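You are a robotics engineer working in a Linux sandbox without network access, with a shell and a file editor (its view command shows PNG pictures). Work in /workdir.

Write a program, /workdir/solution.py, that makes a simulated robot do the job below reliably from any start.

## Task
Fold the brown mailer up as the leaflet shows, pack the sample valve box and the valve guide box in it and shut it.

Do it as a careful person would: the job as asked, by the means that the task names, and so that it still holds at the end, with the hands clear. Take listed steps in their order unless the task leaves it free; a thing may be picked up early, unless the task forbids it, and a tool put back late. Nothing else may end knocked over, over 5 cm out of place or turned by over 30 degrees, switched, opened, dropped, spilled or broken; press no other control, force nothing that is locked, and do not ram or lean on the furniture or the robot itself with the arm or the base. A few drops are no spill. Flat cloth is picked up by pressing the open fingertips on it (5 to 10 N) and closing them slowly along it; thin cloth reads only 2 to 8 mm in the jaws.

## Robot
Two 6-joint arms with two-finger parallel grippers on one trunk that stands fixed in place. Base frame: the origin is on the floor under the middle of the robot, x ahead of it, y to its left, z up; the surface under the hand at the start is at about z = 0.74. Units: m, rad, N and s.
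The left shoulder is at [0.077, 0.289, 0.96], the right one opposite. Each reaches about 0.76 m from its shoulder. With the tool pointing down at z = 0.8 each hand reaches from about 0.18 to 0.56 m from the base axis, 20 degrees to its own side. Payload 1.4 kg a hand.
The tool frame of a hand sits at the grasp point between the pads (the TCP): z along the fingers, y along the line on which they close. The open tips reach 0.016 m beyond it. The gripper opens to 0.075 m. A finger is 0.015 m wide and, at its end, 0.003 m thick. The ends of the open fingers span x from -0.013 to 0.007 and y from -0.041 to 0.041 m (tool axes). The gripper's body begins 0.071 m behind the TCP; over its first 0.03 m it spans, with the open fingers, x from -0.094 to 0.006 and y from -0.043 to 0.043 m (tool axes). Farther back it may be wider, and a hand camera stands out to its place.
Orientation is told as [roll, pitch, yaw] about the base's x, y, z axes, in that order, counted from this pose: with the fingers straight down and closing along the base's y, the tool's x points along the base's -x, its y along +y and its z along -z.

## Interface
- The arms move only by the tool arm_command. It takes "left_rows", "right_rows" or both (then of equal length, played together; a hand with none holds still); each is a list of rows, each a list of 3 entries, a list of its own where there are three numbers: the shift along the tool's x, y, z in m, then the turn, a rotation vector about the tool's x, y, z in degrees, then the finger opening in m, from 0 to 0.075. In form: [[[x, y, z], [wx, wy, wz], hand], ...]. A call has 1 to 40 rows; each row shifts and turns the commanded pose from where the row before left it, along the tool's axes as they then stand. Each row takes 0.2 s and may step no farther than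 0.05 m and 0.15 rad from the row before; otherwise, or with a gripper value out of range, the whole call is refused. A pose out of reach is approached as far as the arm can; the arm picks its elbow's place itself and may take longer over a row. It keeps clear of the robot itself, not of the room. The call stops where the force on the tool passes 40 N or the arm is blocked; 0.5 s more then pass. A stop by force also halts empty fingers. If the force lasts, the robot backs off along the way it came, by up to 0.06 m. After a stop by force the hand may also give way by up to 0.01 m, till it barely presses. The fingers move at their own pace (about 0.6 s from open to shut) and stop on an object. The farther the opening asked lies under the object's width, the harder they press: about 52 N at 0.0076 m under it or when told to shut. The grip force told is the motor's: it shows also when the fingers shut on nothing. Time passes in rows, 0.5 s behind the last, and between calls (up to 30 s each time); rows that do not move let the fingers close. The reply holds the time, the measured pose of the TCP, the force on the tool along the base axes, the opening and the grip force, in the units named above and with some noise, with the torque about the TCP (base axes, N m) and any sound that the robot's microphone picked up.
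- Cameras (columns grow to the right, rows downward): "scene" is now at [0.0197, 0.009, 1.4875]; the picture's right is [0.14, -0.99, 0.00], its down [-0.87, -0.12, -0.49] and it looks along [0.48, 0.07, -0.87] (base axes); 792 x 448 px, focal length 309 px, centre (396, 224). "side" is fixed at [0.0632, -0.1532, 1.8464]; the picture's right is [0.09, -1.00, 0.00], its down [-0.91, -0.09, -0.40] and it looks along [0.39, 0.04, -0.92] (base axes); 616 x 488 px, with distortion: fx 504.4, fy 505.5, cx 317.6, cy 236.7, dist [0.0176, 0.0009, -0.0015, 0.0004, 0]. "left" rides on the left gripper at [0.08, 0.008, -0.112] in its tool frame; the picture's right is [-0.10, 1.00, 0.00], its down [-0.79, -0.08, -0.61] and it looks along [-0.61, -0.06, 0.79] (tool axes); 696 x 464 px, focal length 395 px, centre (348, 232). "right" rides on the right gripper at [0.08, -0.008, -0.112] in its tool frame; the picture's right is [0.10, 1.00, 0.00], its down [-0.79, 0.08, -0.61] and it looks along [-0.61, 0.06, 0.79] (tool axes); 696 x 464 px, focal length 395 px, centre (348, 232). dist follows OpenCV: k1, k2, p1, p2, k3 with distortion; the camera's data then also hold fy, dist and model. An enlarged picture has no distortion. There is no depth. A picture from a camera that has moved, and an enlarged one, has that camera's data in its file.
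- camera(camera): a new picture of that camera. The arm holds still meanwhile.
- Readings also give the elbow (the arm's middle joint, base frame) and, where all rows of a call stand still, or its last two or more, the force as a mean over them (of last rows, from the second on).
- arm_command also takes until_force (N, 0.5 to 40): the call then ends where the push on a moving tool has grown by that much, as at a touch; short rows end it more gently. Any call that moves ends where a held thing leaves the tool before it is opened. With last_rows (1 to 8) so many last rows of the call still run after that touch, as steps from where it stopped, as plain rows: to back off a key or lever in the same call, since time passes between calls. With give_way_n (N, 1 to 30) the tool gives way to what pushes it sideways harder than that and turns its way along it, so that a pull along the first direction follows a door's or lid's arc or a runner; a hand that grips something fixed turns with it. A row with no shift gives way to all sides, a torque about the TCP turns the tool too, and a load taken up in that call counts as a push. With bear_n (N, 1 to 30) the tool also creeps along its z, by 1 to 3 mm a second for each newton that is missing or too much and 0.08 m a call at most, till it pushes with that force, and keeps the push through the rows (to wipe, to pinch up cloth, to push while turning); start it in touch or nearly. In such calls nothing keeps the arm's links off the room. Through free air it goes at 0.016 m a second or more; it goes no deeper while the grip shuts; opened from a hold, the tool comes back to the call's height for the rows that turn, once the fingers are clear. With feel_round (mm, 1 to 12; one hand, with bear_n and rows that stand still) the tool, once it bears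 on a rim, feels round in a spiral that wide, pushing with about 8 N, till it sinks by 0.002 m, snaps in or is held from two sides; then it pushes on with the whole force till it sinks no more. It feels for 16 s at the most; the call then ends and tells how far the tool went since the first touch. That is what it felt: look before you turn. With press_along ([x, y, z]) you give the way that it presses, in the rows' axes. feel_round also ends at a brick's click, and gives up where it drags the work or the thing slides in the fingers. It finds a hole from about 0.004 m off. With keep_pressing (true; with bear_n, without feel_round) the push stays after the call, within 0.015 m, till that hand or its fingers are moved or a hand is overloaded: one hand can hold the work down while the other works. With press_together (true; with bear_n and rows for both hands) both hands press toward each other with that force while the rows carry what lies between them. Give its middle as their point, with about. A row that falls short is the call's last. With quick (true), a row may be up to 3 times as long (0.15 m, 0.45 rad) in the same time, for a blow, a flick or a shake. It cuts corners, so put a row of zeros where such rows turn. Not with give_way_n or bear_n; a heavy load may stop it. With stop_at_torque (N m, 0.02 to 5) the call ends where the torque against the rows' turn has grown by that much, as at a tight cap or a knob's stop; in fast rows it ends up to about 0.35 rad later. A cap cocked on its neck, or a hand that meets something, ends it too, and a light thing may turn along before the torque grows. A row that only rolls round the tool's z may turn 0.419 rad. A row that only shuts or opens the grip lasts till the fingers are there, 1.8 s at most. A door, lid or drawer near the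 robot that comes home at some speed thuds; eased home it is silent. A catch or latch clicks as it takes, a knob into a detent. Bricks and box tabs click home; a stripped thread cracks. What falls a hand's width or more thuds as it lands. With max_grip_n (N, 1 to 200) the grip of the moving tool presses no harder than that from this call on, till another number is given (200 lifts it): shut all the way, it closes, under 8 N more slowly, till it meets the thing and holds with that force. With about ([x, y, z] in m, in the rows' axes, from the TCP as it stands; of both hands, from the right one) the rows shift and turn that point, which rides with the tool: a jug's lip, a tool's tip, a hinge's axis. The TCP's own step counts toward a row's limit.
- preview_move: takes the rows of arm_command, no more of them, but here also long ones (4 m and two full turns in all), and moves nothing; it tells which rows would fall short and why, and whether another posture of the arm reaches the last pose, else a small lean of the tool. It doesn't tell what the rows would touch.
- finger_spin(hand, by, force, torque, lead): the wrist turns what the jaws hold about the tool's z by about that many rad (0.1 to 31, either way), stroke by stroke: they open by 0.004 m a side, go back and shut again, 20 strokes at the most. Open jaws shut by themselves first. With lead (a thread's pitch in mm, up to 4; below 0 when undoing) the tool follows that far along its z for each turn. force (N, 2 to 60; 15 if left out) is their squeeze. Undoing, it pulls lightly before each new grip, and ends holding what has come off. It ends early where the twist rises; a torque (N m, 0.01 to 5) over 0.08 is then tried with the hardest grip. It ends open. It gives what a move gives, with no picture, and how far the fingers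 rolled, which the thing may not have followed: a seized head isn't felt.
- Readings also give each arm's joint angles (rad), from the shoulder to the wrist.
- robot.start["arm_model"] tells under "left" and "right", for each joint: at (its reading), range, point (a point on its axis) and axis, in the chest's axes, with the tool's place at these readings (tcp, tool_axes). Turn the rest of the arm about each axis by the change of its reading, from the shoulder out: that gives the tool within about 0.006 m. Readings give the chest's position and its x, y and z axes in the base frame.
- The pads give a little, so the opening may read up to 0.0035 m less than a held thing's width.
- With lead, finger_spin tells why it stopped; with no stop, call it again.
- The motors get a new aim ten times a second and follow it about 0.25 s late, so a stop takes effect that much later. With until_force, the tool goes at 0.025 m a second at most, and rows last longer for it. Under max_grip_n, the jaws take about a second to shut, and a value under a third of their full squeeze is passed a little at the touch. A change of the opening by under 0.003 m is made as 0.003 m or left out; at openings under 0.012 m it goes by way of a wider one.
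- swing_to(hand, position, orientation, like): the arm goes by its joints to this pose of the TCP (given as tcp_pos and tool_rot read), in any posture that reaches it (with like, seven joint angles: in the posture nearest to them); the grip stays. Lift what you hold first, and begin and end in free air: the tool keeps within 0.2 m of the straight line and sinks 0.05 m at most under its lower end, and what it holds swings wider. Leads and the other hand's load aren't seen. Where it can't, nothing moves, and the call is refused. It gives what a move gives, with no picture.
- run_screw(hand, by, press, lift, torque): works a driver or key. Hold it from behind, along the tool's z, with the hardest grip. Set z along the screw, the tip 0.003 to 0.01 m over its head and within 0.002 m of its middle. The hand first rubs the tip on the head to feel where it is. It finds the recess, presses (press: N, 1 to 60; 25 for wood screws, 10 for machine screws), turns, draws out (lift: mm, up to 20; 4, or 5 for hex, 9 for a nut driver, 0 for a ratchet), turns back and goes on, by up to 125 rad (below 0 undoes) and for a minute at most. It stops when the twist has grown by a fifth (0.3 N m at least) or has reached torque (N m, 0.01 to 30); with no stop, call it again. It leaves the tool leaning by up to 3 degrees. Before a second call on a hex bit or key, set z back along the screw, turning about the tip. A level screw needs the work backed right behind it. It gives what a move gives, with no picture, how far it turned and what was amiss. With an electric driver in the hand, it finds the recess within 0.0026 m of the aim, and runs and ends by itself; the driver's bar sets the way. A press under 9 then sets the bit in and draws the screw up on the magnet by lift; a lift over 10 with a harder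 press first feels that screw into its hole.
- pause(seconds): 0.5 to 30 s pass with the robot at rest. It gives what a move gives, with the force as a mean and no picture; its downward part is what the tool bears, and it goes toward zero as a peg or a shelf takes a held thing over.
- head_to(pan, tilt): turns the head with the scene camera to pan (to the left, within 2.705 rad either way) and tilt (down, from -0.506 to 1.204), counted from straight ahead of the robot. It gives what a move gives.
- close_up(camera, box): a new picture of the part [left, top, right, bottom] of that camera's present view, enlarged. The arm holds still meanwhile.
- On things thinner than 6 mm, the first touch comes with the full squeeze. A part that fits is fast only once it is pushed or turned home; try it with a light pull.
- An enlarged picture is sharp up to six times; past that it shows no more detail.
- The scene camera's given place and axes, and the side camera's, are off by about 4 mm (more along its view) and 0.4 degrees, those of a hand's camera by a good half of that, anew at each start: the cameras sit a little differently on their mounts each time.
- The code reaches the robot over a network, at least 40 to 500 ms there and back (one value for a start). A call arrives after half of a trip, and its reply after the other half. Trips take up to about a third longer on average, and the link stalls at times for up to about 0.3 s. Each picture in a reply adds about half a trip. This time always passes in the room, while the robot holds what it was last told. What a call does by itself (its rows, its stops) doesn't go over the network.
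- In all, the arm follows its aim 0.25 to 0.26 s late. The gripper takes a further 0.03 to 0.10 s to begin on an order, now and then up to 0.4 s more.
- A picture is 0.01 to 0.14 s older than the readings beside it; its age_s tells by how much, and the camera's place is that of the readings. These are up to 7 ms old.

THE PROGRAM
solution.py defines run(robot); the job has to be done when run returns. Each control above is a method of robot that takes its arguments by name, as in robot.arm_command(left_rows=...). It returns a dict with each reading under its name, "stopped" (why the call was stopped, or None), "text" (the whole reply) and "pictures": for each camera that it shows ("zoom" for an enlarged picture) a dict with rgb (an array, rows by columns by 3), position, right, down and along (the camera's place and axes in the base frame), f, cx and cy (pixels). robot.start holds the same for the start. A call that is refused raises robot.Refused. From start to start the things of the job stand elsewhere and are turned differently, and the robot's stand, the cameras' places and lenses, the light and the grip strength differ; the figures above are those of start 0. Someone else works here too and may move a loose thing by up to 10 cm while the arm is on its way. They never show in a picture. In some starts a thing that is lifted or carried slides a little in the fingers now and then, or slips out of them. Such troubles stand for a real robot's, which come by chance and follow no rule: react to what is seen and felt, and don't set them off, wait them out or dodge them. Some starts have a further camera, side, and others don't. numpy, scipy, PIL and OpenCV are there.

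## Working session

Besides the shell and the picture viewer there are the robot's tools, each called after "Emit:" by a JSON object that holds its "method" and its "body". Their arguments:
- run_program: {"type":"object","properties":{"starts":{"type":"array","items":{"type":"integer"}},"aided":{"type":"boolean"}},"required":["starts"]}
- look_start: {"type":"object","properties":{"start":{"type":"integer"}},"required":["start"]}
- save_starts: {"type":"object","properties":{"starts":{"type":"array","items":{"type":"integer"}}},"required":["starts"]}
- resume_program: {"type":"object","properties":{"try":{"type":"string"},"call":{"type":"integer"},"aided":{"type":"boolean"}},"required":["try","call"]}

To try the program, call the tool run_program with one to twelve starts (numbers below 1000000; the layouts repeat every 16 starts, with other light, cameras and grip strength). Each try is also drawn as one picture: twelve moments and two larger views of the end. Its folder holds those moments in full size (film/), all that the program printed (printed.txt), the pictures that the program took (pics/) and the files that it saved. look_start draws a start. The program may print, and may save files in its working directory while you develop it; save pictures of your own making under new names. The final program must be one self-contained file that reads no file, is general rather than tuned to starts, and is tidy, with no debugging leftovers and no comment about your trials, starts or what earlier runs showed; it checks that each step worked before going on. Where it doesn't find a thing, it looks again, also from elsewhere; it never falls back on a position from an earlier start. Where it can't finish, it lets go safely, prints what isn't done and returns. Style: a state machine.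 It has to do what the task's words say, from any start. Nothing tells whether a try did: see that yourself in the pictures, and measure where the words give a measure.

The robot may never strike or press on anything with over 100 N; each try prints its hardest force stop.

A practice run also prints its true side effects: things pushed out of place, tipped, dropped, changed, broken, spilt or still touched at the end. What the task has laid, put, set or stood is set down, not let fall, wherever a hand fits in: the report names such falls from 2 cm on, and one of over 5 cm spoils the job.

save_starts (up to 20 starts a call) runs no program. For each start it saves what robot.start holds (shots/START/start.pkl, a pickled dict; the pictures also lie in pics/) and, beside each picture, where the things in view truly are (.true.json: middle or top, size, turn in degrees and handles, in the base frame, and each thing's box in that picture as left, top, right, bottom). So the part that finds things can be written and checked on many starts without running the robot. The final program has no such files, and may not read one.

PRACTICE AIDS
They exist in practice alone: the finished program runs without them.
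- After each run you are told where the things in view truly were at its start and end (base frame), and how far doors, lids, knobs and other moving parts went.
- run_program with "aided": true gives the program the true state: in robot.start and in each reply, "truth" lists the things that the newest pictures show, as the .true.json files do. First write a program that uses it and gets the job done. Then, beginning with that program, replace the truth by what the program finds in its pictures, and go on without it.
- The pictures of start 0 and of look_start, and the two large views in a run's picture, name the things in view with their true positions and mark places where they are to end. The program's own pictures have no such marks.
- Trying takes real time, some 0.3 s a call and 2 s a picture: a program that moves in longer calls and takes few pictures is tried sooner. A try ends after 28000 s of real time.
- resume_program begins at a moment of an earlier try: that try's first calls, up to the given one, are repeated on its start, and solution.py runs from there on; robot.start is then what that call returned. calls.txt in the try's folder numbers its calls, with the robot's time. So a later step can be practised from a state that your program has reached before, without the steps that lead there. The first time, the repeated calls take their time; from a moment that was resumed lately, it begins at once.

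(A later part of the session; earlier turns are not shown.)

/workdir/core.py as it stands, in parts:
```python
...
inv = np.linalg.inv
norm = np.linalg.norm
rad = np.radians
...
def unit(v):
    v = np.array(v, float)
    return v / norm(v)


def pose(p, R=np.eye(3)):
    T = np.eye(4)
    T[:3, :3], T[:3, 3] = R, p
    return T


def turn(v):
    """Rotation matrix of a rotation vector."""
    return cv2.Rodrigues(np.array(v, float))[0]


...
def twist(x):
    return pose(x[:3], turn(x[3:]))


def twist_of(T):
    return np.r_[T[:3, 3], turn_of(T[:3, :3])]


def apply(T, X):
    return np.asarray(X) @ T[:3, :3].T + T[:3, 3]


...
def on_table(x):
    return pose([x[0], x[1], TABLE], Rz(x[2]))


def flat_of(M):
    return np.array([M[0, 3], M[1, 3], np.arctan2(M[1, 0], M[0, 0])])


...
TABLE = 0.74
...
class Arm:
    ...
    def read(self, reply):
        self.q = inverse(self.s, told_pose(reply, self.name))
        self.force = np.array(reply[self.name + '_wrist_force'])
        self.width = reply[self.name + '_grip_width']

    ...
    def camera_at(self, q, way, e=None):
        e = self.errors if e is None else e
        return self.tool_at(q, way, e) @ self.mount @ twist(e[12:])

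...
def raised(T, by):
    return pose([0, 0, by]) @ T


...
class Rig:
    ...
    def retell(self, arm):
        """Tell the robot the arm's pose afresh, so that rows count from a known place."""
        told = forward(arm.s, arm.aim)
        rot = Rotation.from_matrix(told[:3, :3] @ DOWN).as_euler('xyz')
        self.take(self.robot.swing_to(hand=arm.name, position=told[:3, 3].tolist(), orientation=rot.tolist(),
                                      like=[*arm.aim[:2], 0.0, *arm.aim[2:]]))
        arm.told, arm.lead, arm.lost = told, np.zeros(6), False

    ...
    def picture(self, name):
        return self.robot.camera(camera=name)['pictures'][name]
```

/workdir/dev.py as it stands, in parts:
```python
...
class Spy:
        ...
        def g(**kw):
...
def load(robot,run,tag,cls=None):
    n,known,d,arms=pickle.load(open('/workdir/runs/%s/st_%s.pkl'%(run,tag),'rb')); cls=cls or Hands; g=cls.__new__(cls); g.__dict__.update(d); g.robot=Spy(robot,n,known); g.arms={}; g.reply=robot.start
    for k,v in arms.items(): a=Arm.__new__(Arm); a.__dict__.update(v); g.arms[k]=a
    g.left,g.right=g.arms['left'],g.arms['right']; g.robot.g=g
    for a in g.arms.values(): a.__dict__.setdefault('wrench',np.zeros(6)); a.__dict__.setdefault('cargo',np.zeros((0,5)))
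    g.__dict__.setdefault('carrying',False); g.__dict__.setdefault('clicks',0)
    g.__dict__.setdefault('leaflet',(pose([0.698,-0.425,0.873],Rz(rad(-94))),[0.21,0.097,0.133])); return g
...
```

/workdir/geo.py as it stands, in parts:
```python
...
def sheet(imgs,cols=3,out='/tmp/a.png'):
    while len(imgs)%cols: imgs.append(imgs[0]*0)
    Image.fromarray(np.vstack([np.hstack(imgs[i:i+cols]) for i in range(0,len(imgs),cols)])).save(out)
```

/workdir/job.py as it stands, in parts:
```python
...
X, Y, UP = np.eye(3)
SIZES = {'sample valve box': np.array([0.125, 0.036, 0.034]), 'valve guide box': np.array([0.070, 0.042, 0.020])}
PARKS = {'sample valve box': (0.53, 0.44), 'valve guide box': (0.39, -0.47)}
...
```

```bash
cd /workdir; cp vis.py vis_old.py; cp job.py job_old.py; cat > vis.py <<'E'


# ---------------------------------------------------------------- the mailer and the two boxes

X, Y, UP = np.eye(3)
BLUE, ORANGE = 'sample valve box', 'valve guide box'
SIZES = {BLUE: np.array([0.125, 0.036, 0.034]), ORANGE: np.array([0.070, 0.042, 0.020])}
CARD = 0.003


def arc(x, y, r, start, end, count):
    return [(x + r * np.cos(a), y + r * np.sin(a)) for a in rad(np.linspace(start, end, count))]


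def mirrored(points, sx, sy=1):
    return [(sx * x, sy * y) for x, y in points[::sx * sy]]


def symmetric(points):
    return points + mirrored(points, -1)


def mailer_panels():
    """For each panel: what it hangs on, a point of its hinge, the hinge's axis, and its outline on the flat blank in mm.

    The origin is the middle of the base, x points to the right and y to the lid. F and B are the front and back wall,
    L the lid and T its tuck flap. On the left (l) and right (r): FE and BE the ears, O, T and I the outer wall, its top
    and the inner wall, W the lid's wing."""
    panels = {'base': (None, None, None, symmetric([(93.2, -56.5), (93.2, 56.5)])),
              'F': ('base', (0, -56.5), (-1, 0), symmetric(arc(0, -119.5, 11, 75, 0, 3) + [(90, -119.5), (90, -56.5)])),
              'B': ('base', (0, 56.5), (1, 0), symmetric([(90, 56.5), (90, 119.5)])),
              'L': ('B', (0, 119.5), (1, 0), symmetric([(82, 119.5), (82, 229.1)])),
              'T': ('L', (0, 229.1), (1, 0), symmetric([(77, 229.1)] + arc(54, 262, 23, 0, 90, 5)))}
    ear = [(90, 59.7), (138, 59.7), (141.5, 63.5), (141.5, 101), (117, 115.5), (90, 117.3)]
    for key, s in (('r', 1), ('l', -1)):
        for name, parent, outline in (
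                ('FE', 'F', mirrored(ear, 1, -1)), ('BE', 'B', ear),
                ('O', 'base', [(93.2, -56.5), (98, -57.8), (156.4, -57.8), (156.4, 57.8), (98, 57.8), (93.2, 56.5)]),
                ('T', key + 'O', [(156.4, -54.3), (163.1, -54), (163.1, 54), (156.4, 54.3)]),
                ('I', key + 'T', [(163.1, -54), (223.4, -50.7), (223.4, 50.7), (163.1, 54)]),
                ('W', 'L', [(82, 121.5), (91, 122.5), (101, 127), (112, 135.5), (124, 149.5), (135.5, 168), (135.5, 203), (82, 222)])):
            panels[key + name] = (parent, (s * outline[0][0], 0), (0, -s), mirrored(outline, s))
    return panels


PANELS = mailer_panels()
OUTLINES = {name: np.array([[x, y, 1.5] for x, y in panel[3]]) / 1000 for name, panel in PANELS.items()}
SLOTS = [[(x + a, y + b) for a, b in ((-2.3, -11.7), (-2.3, 11.7), (2.3, 11.7), (2.3, -11.7))] for x in (86.5, -86.5) for y in (29.5, -29.5)]


def frames(angles):
    """The pose of each panel in the mailer's axes, with the hinges at these angles in degrees."""
    places = {'base': np.eye(4)}
    for name, (parent, point, axis, _) in list(PANELS.items())[1:]:
        R, p = turn(np.r_[axis, 0] * rad(angles.get(name, 0))), np.r_[point, 1.5] / 1000
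        places[name] = places[parent] @ pose(p - R @ p, R)
    return places


def flat_mask(cell):
    """The flat blank, drawn in cells of so many mm."""
    mask = np.zeros((int(640 / cell),) * 2, np.uint8)
    for panel in PANELS.values():
        cv2.fillPoly(mask, [np.round((np.array(panel[3]) + 320) / cell * 16 - 8).astype(np.int32)], 1, shift=4)
    return mask


def flat_edges():
    """Points along the flat blank's cut edges, and their outward normals."""
    mask, found = flat_mask(0.5), []
    for outline in [panel[3] for panel in PANELS.values()] + SLOTS:
        for a, b in zip(np.array(outline), np.roll(outline, -1, 0)):
            length, along = norm(b - a), unit(b - a)
            count, normal = max(1, int((length - 3) / 4)) * (length >= 4), np.array([along[1], -along[0]])
            for k in range(count):
                p = a + along * (1.5 + (k + 0.5) / count * (length - 3))
                column, row = ((p + 3.5 * normal + 320) / 0.5).astype(int)
                at_tab = abs(p[0]) > 223 and 16 < abs(p[1]) < 43
                if (outline in SLOTS or not mask[row, column]) and not at_tab:
                    found.append([*p / 1000, CARD, *normal, 0])
    return np.hsplit(np.array(found), 2)


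EDGES, EDGE_NORMALS = flat_edges()

# ---------------------------------------------------------------- seeing


class View:
    """A picture, its camera, and what each pixel shows."""

    def __init__(self, picture, mounting=np.eye(4)):
        axes = Rotation.from_matrix(np.column_stack([picture[k] for k in ('right', 'down', 'along')])).as_matrix()
        self.place = pose(picture['position'], axes) @ mounting
        self.f, self.centre = picture['f'], np.array([picture['cx'], picture['cy']]) - 0.5
        self.red, g, b = cv2.split(cv2.GaussianBlur(picture['rgb'].astype(np.float32), (0, 0), 0.8) + 2)
        self.shape, self.light = g.shape, np.log(self.red + g)
        # Hues count from the bench's green, which takes out the camera's colour cast.
        u, v = np.log(self.red / g), np.log(b / g)
        green = (u < -0.2) & (u > -0.6) & (v < 0) & (v > -0.4) & (g > 40)
        u, v = (u - np.median(u[green]), v - np.median(v[green])) if green.sum() > 500 else (u + 0.37, v + 0.19)
        lit = g > 16
        self.bench = lit & (u < 0.24) & (u > -0.25) & (abs(v) < 0.17)
        self.card = lit & (u > 0.33) & (u < 0.85) & (v < 0.02) & (v > -0.6)
        self.blue = lit & (u < 0.25) & (v > 0.42)
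        self.orange = lit & (u > 0.74) & (v < -0.2)
        self.white = (abs(u - 0.37) < 0.15) & (v > 0.04) & (v < 0.35) & (g > 1.1 * np.median(g[self.bench] if self.bench.any() else g))

    def project(self, points):
        """Pixels of points in the camera's axes."""
        return self.centre + self.f * points[..., :2] / np.maximum(points[..., 2:], 1e-3)

    def pixels(self, points):
        return self.project(apply(inv(self.place), points))

    def point(self, pixel, height):
        """What a pixel shows at some height over the bench."""
        ray = self.place[:3, :3] @ [*(pixel - self.centre) / self.f, 1]
        return self.place[:3, 3] + ray * (TABLE + height - self.place[2, 3]) / ray[2]

    def plan(self, image, height):
        """An image laid out on the cells of the bench's plan."""
        return sample(image, self.pixels(PLAN + UP * height))


CELL = 0.005
PLAN = np.stack(np.broadcast_arrays(*np.meshgrid(np.arange(0, 1, CELL), np.arange(-0.8, 0.8, CELL)), TABLE), -1)


def sample(image, pixels):
    return cv2.remap(image.astype(np.float32), pixels.astype(np.float32), None, cv2.INTER_LINEAR)


def fill(image, corners, value):
    cv2.fillPoly(image, [np.round(np.clip(corners, -2000, 3000) * 16).astype(np.int32)], value, shift=4)


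def match(evidence, shape, rim, step):
    """Where on the plan a shape with so many cells of free rim fits best, turned by steps of degrees, and how well (up to 1)."""
    template = 2.0 * shape - cv2.dilate(shape, np.ones((2 * rim + 1,) * 2))
    size, options = len(shape), []
    padded = np.pad(evidence.astype(np.float32), (size // 2, size // 2 - 1))
    for degrees in range(0, 360, step):
        turned = cv2.warpAffine(template.astype(np.float32), cv2.getRotationMatrix2D((size / 2 - 0.5,) * 2, -degrees, 1), (size, size))
        _, score, _, (column, row) = cv2.minMaxLoc(cv2.matchTemplate(padded, turned, cv2.TM_CCORR))
        options.append((score / abs(template).sum(), *PLAN[row, column, :2] - CELL / 2, rad(degrees)))
    score, *place = max(options)
    return on_table(place), score


def descend(cost, x, steps, rounds=5):
    """Lower a cost by trying each number a step up and down, with ever smaller steps."""
    x, least = np.array(x, float), cost(x)
    for scale in 0.5 ** np.arange(rounds):
        for _ in range(8):
            before = least
            for step in np.diag(steps) * scale:
                for sign in (1, -1):
                    while (tried := cost(x + sign * step)) < least:
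                        x, least = x + sign * step, tried
            if least == before:
                break
    return x, least


def find_blank(view):
    return match(view.plan(1.0 * view.card - view.bench, CARD), flat_mask(1000 * CELL), 4, 3)


def fit_blank(view, T, spread, spans):
    """Fit the flat blank's edges, from its pose T in the camera's axes, searching so many pixels in each round.

    Gives the pose, the weight that the picture lends it, and the number of edge points that agree."""
    first, prior = T, np.diag(np.repeat(spread, 3) ** -2.0)
    for span in spans:
        points = apply(T, EDGES)
        pixels = view.project(points)
        along = view.project(apply(T, EDGES + np.cross(UP, EDGE_NORMALS) / 1000)) - pixels
        across = along[:, ::-1] * [1, -1] / (norm(along, axis=1)[:, None] + 1e-9)
        across *= np.sign(np.sum(across * (view.project(apply(T, EDGES + EDGE_NORMALS / 1000)) - pixels), 1))[:, None]
        offsets, out = np.arange(-span, span + 1.0), across[:, None]
        line = pixels[:, None] + offsets[:, None] * out
        inner, outer = sample(view.red, line - out), sample(view.red, line + out)
        shade = (3 + view.f * 0.0035 / np.maximum(points[:, 2], 0.04))[:, None, None]
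        border = (sample(view.card, line - 3 * out) > 0.6) & (np.maximum(*(sample(view.bench, line + d * out) for d in (3, shade))) > 0.5)
        drop = inner - outer
        score = drop * border / (inner + 20) * (1 - 0.4 * (offsets / span) ** 2)
        rows, best = np.arange(len(score)), np.clip(score.argmax(1), 1, 2 * span - 1)
        a, b, c = (drop[rows, best + k] for k in (-1, 0, 1))
        seen = pixels + across * (offsets[best] + np.clip(0.5 * (a - c) / np.minimum(a - 2 * b + c, -1e-6), -1, 1))[:, None]
        good = (score[rows, best] > 0.08) & (points[:, 2] > 0.04)
        if good.sum() < 12:
            return first, np.zeros((6, 6)), 0
        points, across, seen = points[good], across[good], seen[good]
        for k in range(4):
            miss, *nudged = (np.sum((view.project(points + d) - seen) * across, 1) for d in np.vstack([0 * X, np.eye(3) * 1e-5]))
            slope = (np.transpose(nudged) - miss[:, None]) / 1e-5
            J, scale = np.hstack([slope, np.cross(points, slope)]), max(0.6, span / (3 + 2 * k))
            trust = (1 + (miss / scale) ** 2) ** -(1 + k // 2) / (3 * scale) ** 2
            weight = J.T @ (J * trust[:, None])
            step = twist(-np.linalg.solve(weight + prior, J.T @ (trust * miss) + prior @ twist_of(T @ inv(first))))
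            T, points = step @ T, apply(step, points)
    return T, weight, int((abs(miss) < 1.5).sum())


def calibrate(arm, sights, M):
    """Fit an arm's errors to its camera's sights of the blank at M, each (joints, their way, the blank's pose, its weight)."""
    noise = np.diag(np.repeat([0.0005, 0.002], 3) ** 2)
    roots = [np.linalg.cholesky(inv(inv(sight[3] + np.eye(6)) + noise)).T for sight in sights]

    def misfit(errors):
        misses = [root @ twist_of(inv(arm.camera_at(q, way, errors)) @ M @ inv(T)) for (q, way, T, _), root in zip(sights, roots)]
        return np.concatenate(misses + [errors / arm.SPREAD])
    fit = least_squares(misfit, arm.errors, x_scale=0.01, loss='soft_l1', f_scale=2.5)
    arm.errors = fit.x
    return fit.cost


def paint(view, M, angles):
    """An image that numbers the panels of the mailer as the camera sees them."""
    image, places, slabs = np.zeros(view.shape, np.uint8), frames(angles), []
    for number, name in enumerate(PANELS, 1):
        if name.endswith('E') and angles.get(name[0] + 'O', 0) > 70:
            continue
        T = inv(view.place) @ M @ places[name]
        middle = apply(T, OUTLINES[name])
        nearer = T[:3, 2] * CARD / 2 * -np.sign(T[:3, 2] @ middle[0])
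        slabs.append((norm(middle.mean(0)) + (name == 'base'), number, view.project(middle + nearer), view.project(middle - nearer)))
    for _, number, near, far in sorted(slabs, key=lambda slab: -slab[0]):
        fill(image, cv2.convexHull(np.vstack([near, far]).astype(np.float32))[:, 0], len(PANELS) + 1)
        fill(image, near, number)
    return image


def fit_mailer(view, M, angles, choices):
    """Fit the mailer's place and some angles to a picture: its outline, and an even shade on each panel.

    choices lists groups of rival angles. Gives the place, the angles, and the share of the outline's area that disagrees."""
    telling = np.flatnonzero((view.card | view.bench) & (cv2.dilate(view.card.astype(np.uint8), np.ones((61, 61))) > 0))
    card, light = view.card.ravel()[telling], view.light.ravel()[telling]
    light = (light - np.median(light[card]))[card] if card.any() else light[card]
    bench = cv2.bitwise_not(view.bench.astype(np.uint8) * 255)

    def cost(place, angles):
        image = paint(view, on_table(place), angles)
        numbers = image.ravel()[telling[card]]
        counts, sums = np.bincount(numbers), np.bincount(numbers, light)
        astray = np.count_nonzero(image > bench) + counts[0]
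        return astray - 2 * np.sum(sums ** 2 / (counts + 30)), astray

    place, angles = flat_of(M), dict(angles)
    names = sorted({name for group in choices for rival in group for name in rival})
    for steps in ([0.016, 0.016, 0.12], [0.003, 0.003, 0.02]):
        place = descend(lambda x: cost(x, angles)[0], place, steps, 3)[0]
        for group in choices:
            angles = min([angles] + [{**angles, **rival} for rival in group], key=lambda a: cost(place, a)[0])
    x = descend(lambda x: cost(x[:3], {**angles, **dict(zip(names, x[3:]))})[0], [*place, *(angles.get(name, 0) for name in names)],
                [0.0016, 0.0016, 0.012] + [4] * len(names), 3)[0]
    angles.update(zip(names, x[3:]))
    return on_table(x[:3]), angles, cost(x[:3], angles)[1] / max(1, card.sum())


def box_evidence(view, name):
    return 1.0 * (view.blue if name == BLUE else view.orange) + view.white - view.bench - (view.card & ~view.orange)


def find_box(view, name):
    """Where on the bench a box is likeliest to lie, and how sure that is."""
    size, shape = SIZES[name], np.zeros((36, 36), np.uint8)
    fill(shape, 17.5 + np.array(symmetric([(1, -1), (1, 1)])) * size[:2] / CELL / 2, 1)
    colour = cv2.dilate(view.plan(view.blue if name == BLUE else view.orange, size[2] / 2), np.ones((13, 13)))
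    T, score = match(view.plan(box_evidence(view, name), size[2] / 2) * (colour > 0.5), shape, 4, 10)
    return raised(T, size[2] / 2), score


def fit_box(view, name, B):
    """Fit a box's outline to a picture, from its pose B. Gives the pose and the share of the outline that the box fills."""
    corners, evidence = np.array(list(itertools.product((-0.5, 0.5), repeat=3))) * SIZES[name], box_evidence(view, name)

    def outline(x):
        image = np.zeros(view.shape, np.uint8)
        fill(image, cv2.convexHull(view.pixels(apply(raised(on_table(x), B[2, 3] - TABLE), corners)).astype(np.float32))[:, 0], 1)
        return evidence[image > 0]
    x = descend(lambda x: -outline(x).sum(), flat_of(B), [0.008, 0.008, 0.16], 6)[0]
    return raised(on_table(x), B[2, 3] - TABLE), outline(x).sum() / max(1, len(outline(x)))


def find_leaflet(view):
    """A block round the leaflet, behind the line where its white board stands on the bench."""
    white = cv2.morphologyEx((view.plan(view.white, 0) > 0.5).astype(np.uint8), cv2.MORPH_OPEN, np.ones((2, 2)))
    bench = view.plan(view.bench, 0) > 0.5
    foot = PLAN[:, 5:][(white[:, 5:] > 0) & (white[:, 4:-1] == 0) & bench[:, 2:-3] & bench[:, :-5]]
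    foot, best = foot[foot[:, 0] > 0.35], foot[:0]
    for a, b in np.random.default_rng(0).choice(foot, (400, 2)) if len(foot) else ():
        if norm(b - a) > 0.05:
            on_line = foot[abs(np.cross(foot - a, unit(b - a))[:, 2]) < 0.006]
            best = max(best, on_line, key=len)
    if len(best) < 25:
        return None
    middle = best.mean(0)
    along = np.linalg.svd(best - middle)[2][0]
    back = np.cross(along, UP) * np.sign(along[1])
    low, high = np.percentile((best - middle) @ along, (1, 99))
    R = np.column_stack([back, np.cross(UP, back), UP])
    return pose(middle + along * (low + high) / 2 + 0.1 * back + 0.135 * UP, R), [0.1, max(0.21, high - low) / 2 + 0.03, 0.135]
E
cat > L.py <<'E'
from PIL import Image
import json,glob,time,sys
for _f in('core','vis','job','dev','geo'): exec(open('/workdir/%s.py'%_f).read())
def loadpic(p):
    p=p.replace('.png',''); c=json.load(open(p+'.json')); c['rgb']=np.array(Image.open(p+'.png').convert('RGB')); return c
class R0: start={}; Refused=Exception
def ck(run,tag): return load(R0(),run,tag)
def over(c,v,M,ang):
    im=c['rgb'].copy(); l=paint(v,M,ang); e=(l!=np.roll(l,1,0))|(l!=np.roll(l,1,1)); im[e]=(255,0,255); return im
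def cls(c,v):
    im=c['rgb']//4
    for m,col in((v.bench,(0,120,0)),(v.card,(200,160,100)),(v.white,(255,255,255)),(v.blue,(0,0,255)),(v.orange,(255,60,0))): im[m]=col
    return im
E
cat > /tmp/t.py <<'E'
exec(open('/workdir/L.py').read())
ims=[]
for p in sorted(glob.glob('runs/037_start*/pics/*scene.png'))[:1]+[sorted(glob.glob('runs/037_start%d/pics/*scene.png'%k))[0] for k in(2,6)]+sorted(glob.glob('runs/048_start13/pics/*zoom.png'))[-3:]:
    c=loadpic(p); v=View(c); im=cls(c,v); t=time.time()
    if 'scene' in p:
        M,s=find_blank(v); print(p,flat_of(M),s); 
        for n in SIZES:
            B,s=find_box(v,n); B2,s2=fit_box(v,n,B); print('  ',n,flat_of(B),s,flat_of(B2),s2)
        l=find_leaflet(v); print('  ',l and (l[0][:3,3],flat_of(l[0])[2],l[1]),time.time()-t)
    ims.append(cv2.resize(im,None,fx=.6,fy=.6,interpolation=cv2.INTER_AREA))
sheet(ims,3)
E
python3 /tmp/t.py
```

```text
runs/037_start10/pics/000_scene.png [ 0.292 -0.162 -1.414] 0.8950815051169023
   sample valve box [ 0.432  0.118 -0.524] 0.6396626865162569 [ 0.434  0.12  -0.604] 0.7800289435600579
   valve guide box [ 0.343 -0.522 -1.571] 0.5344414826176592 [ 0.347 -0.526 -1.571] 0.1331521739130435
   (array([ 0.626, -0.475,  0.875]), np.float64(-0.17981831043867977), [0.1, np.float64(0.24162150119301026), 0.135]) 0.19896602630615234
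runs/037_start2/pics/000_scene.png [ 0.388  0.063 -1.1  ] 0.8060366642554762
   sample valve box [ 0.393  0.393 -1.047] 0.43474449830896716 [ 0.402  0.401 -0.967] 0.39105504587155965
   valve guide box [ 0.513 -0.242 -2.967] 0.15244311641379832 [ 0.527 -0.226 -2.407] 0.09
   (array([ 0.682, -0.469,  0.875]), np.float64(-0.6371172700756861), [0.1, np.float64(0.17933814933757725), 0.135]) 0.1949293613433838
runs/037_start6/pics/000_scene.png [ 0.427  0.103 -1.518] 0.9382844966113872
   sample valve box [0.568 0.283 3.142] 0.6545481962316176 [ 0.571  0.282 -3.062] 0.7992744860943168
   valve guide box [ 0.518 -0.207  0.524] 0.5573655649083824 [ 0.522 -0.207  0.564] 0.15501519756838905
   (array([ 0.788, -0.346,  0.875]), np.float64(-0.18590339257185393), [0.1, np.float64(0.2367775044686152), 0.135]) 0.19430065155029297
```

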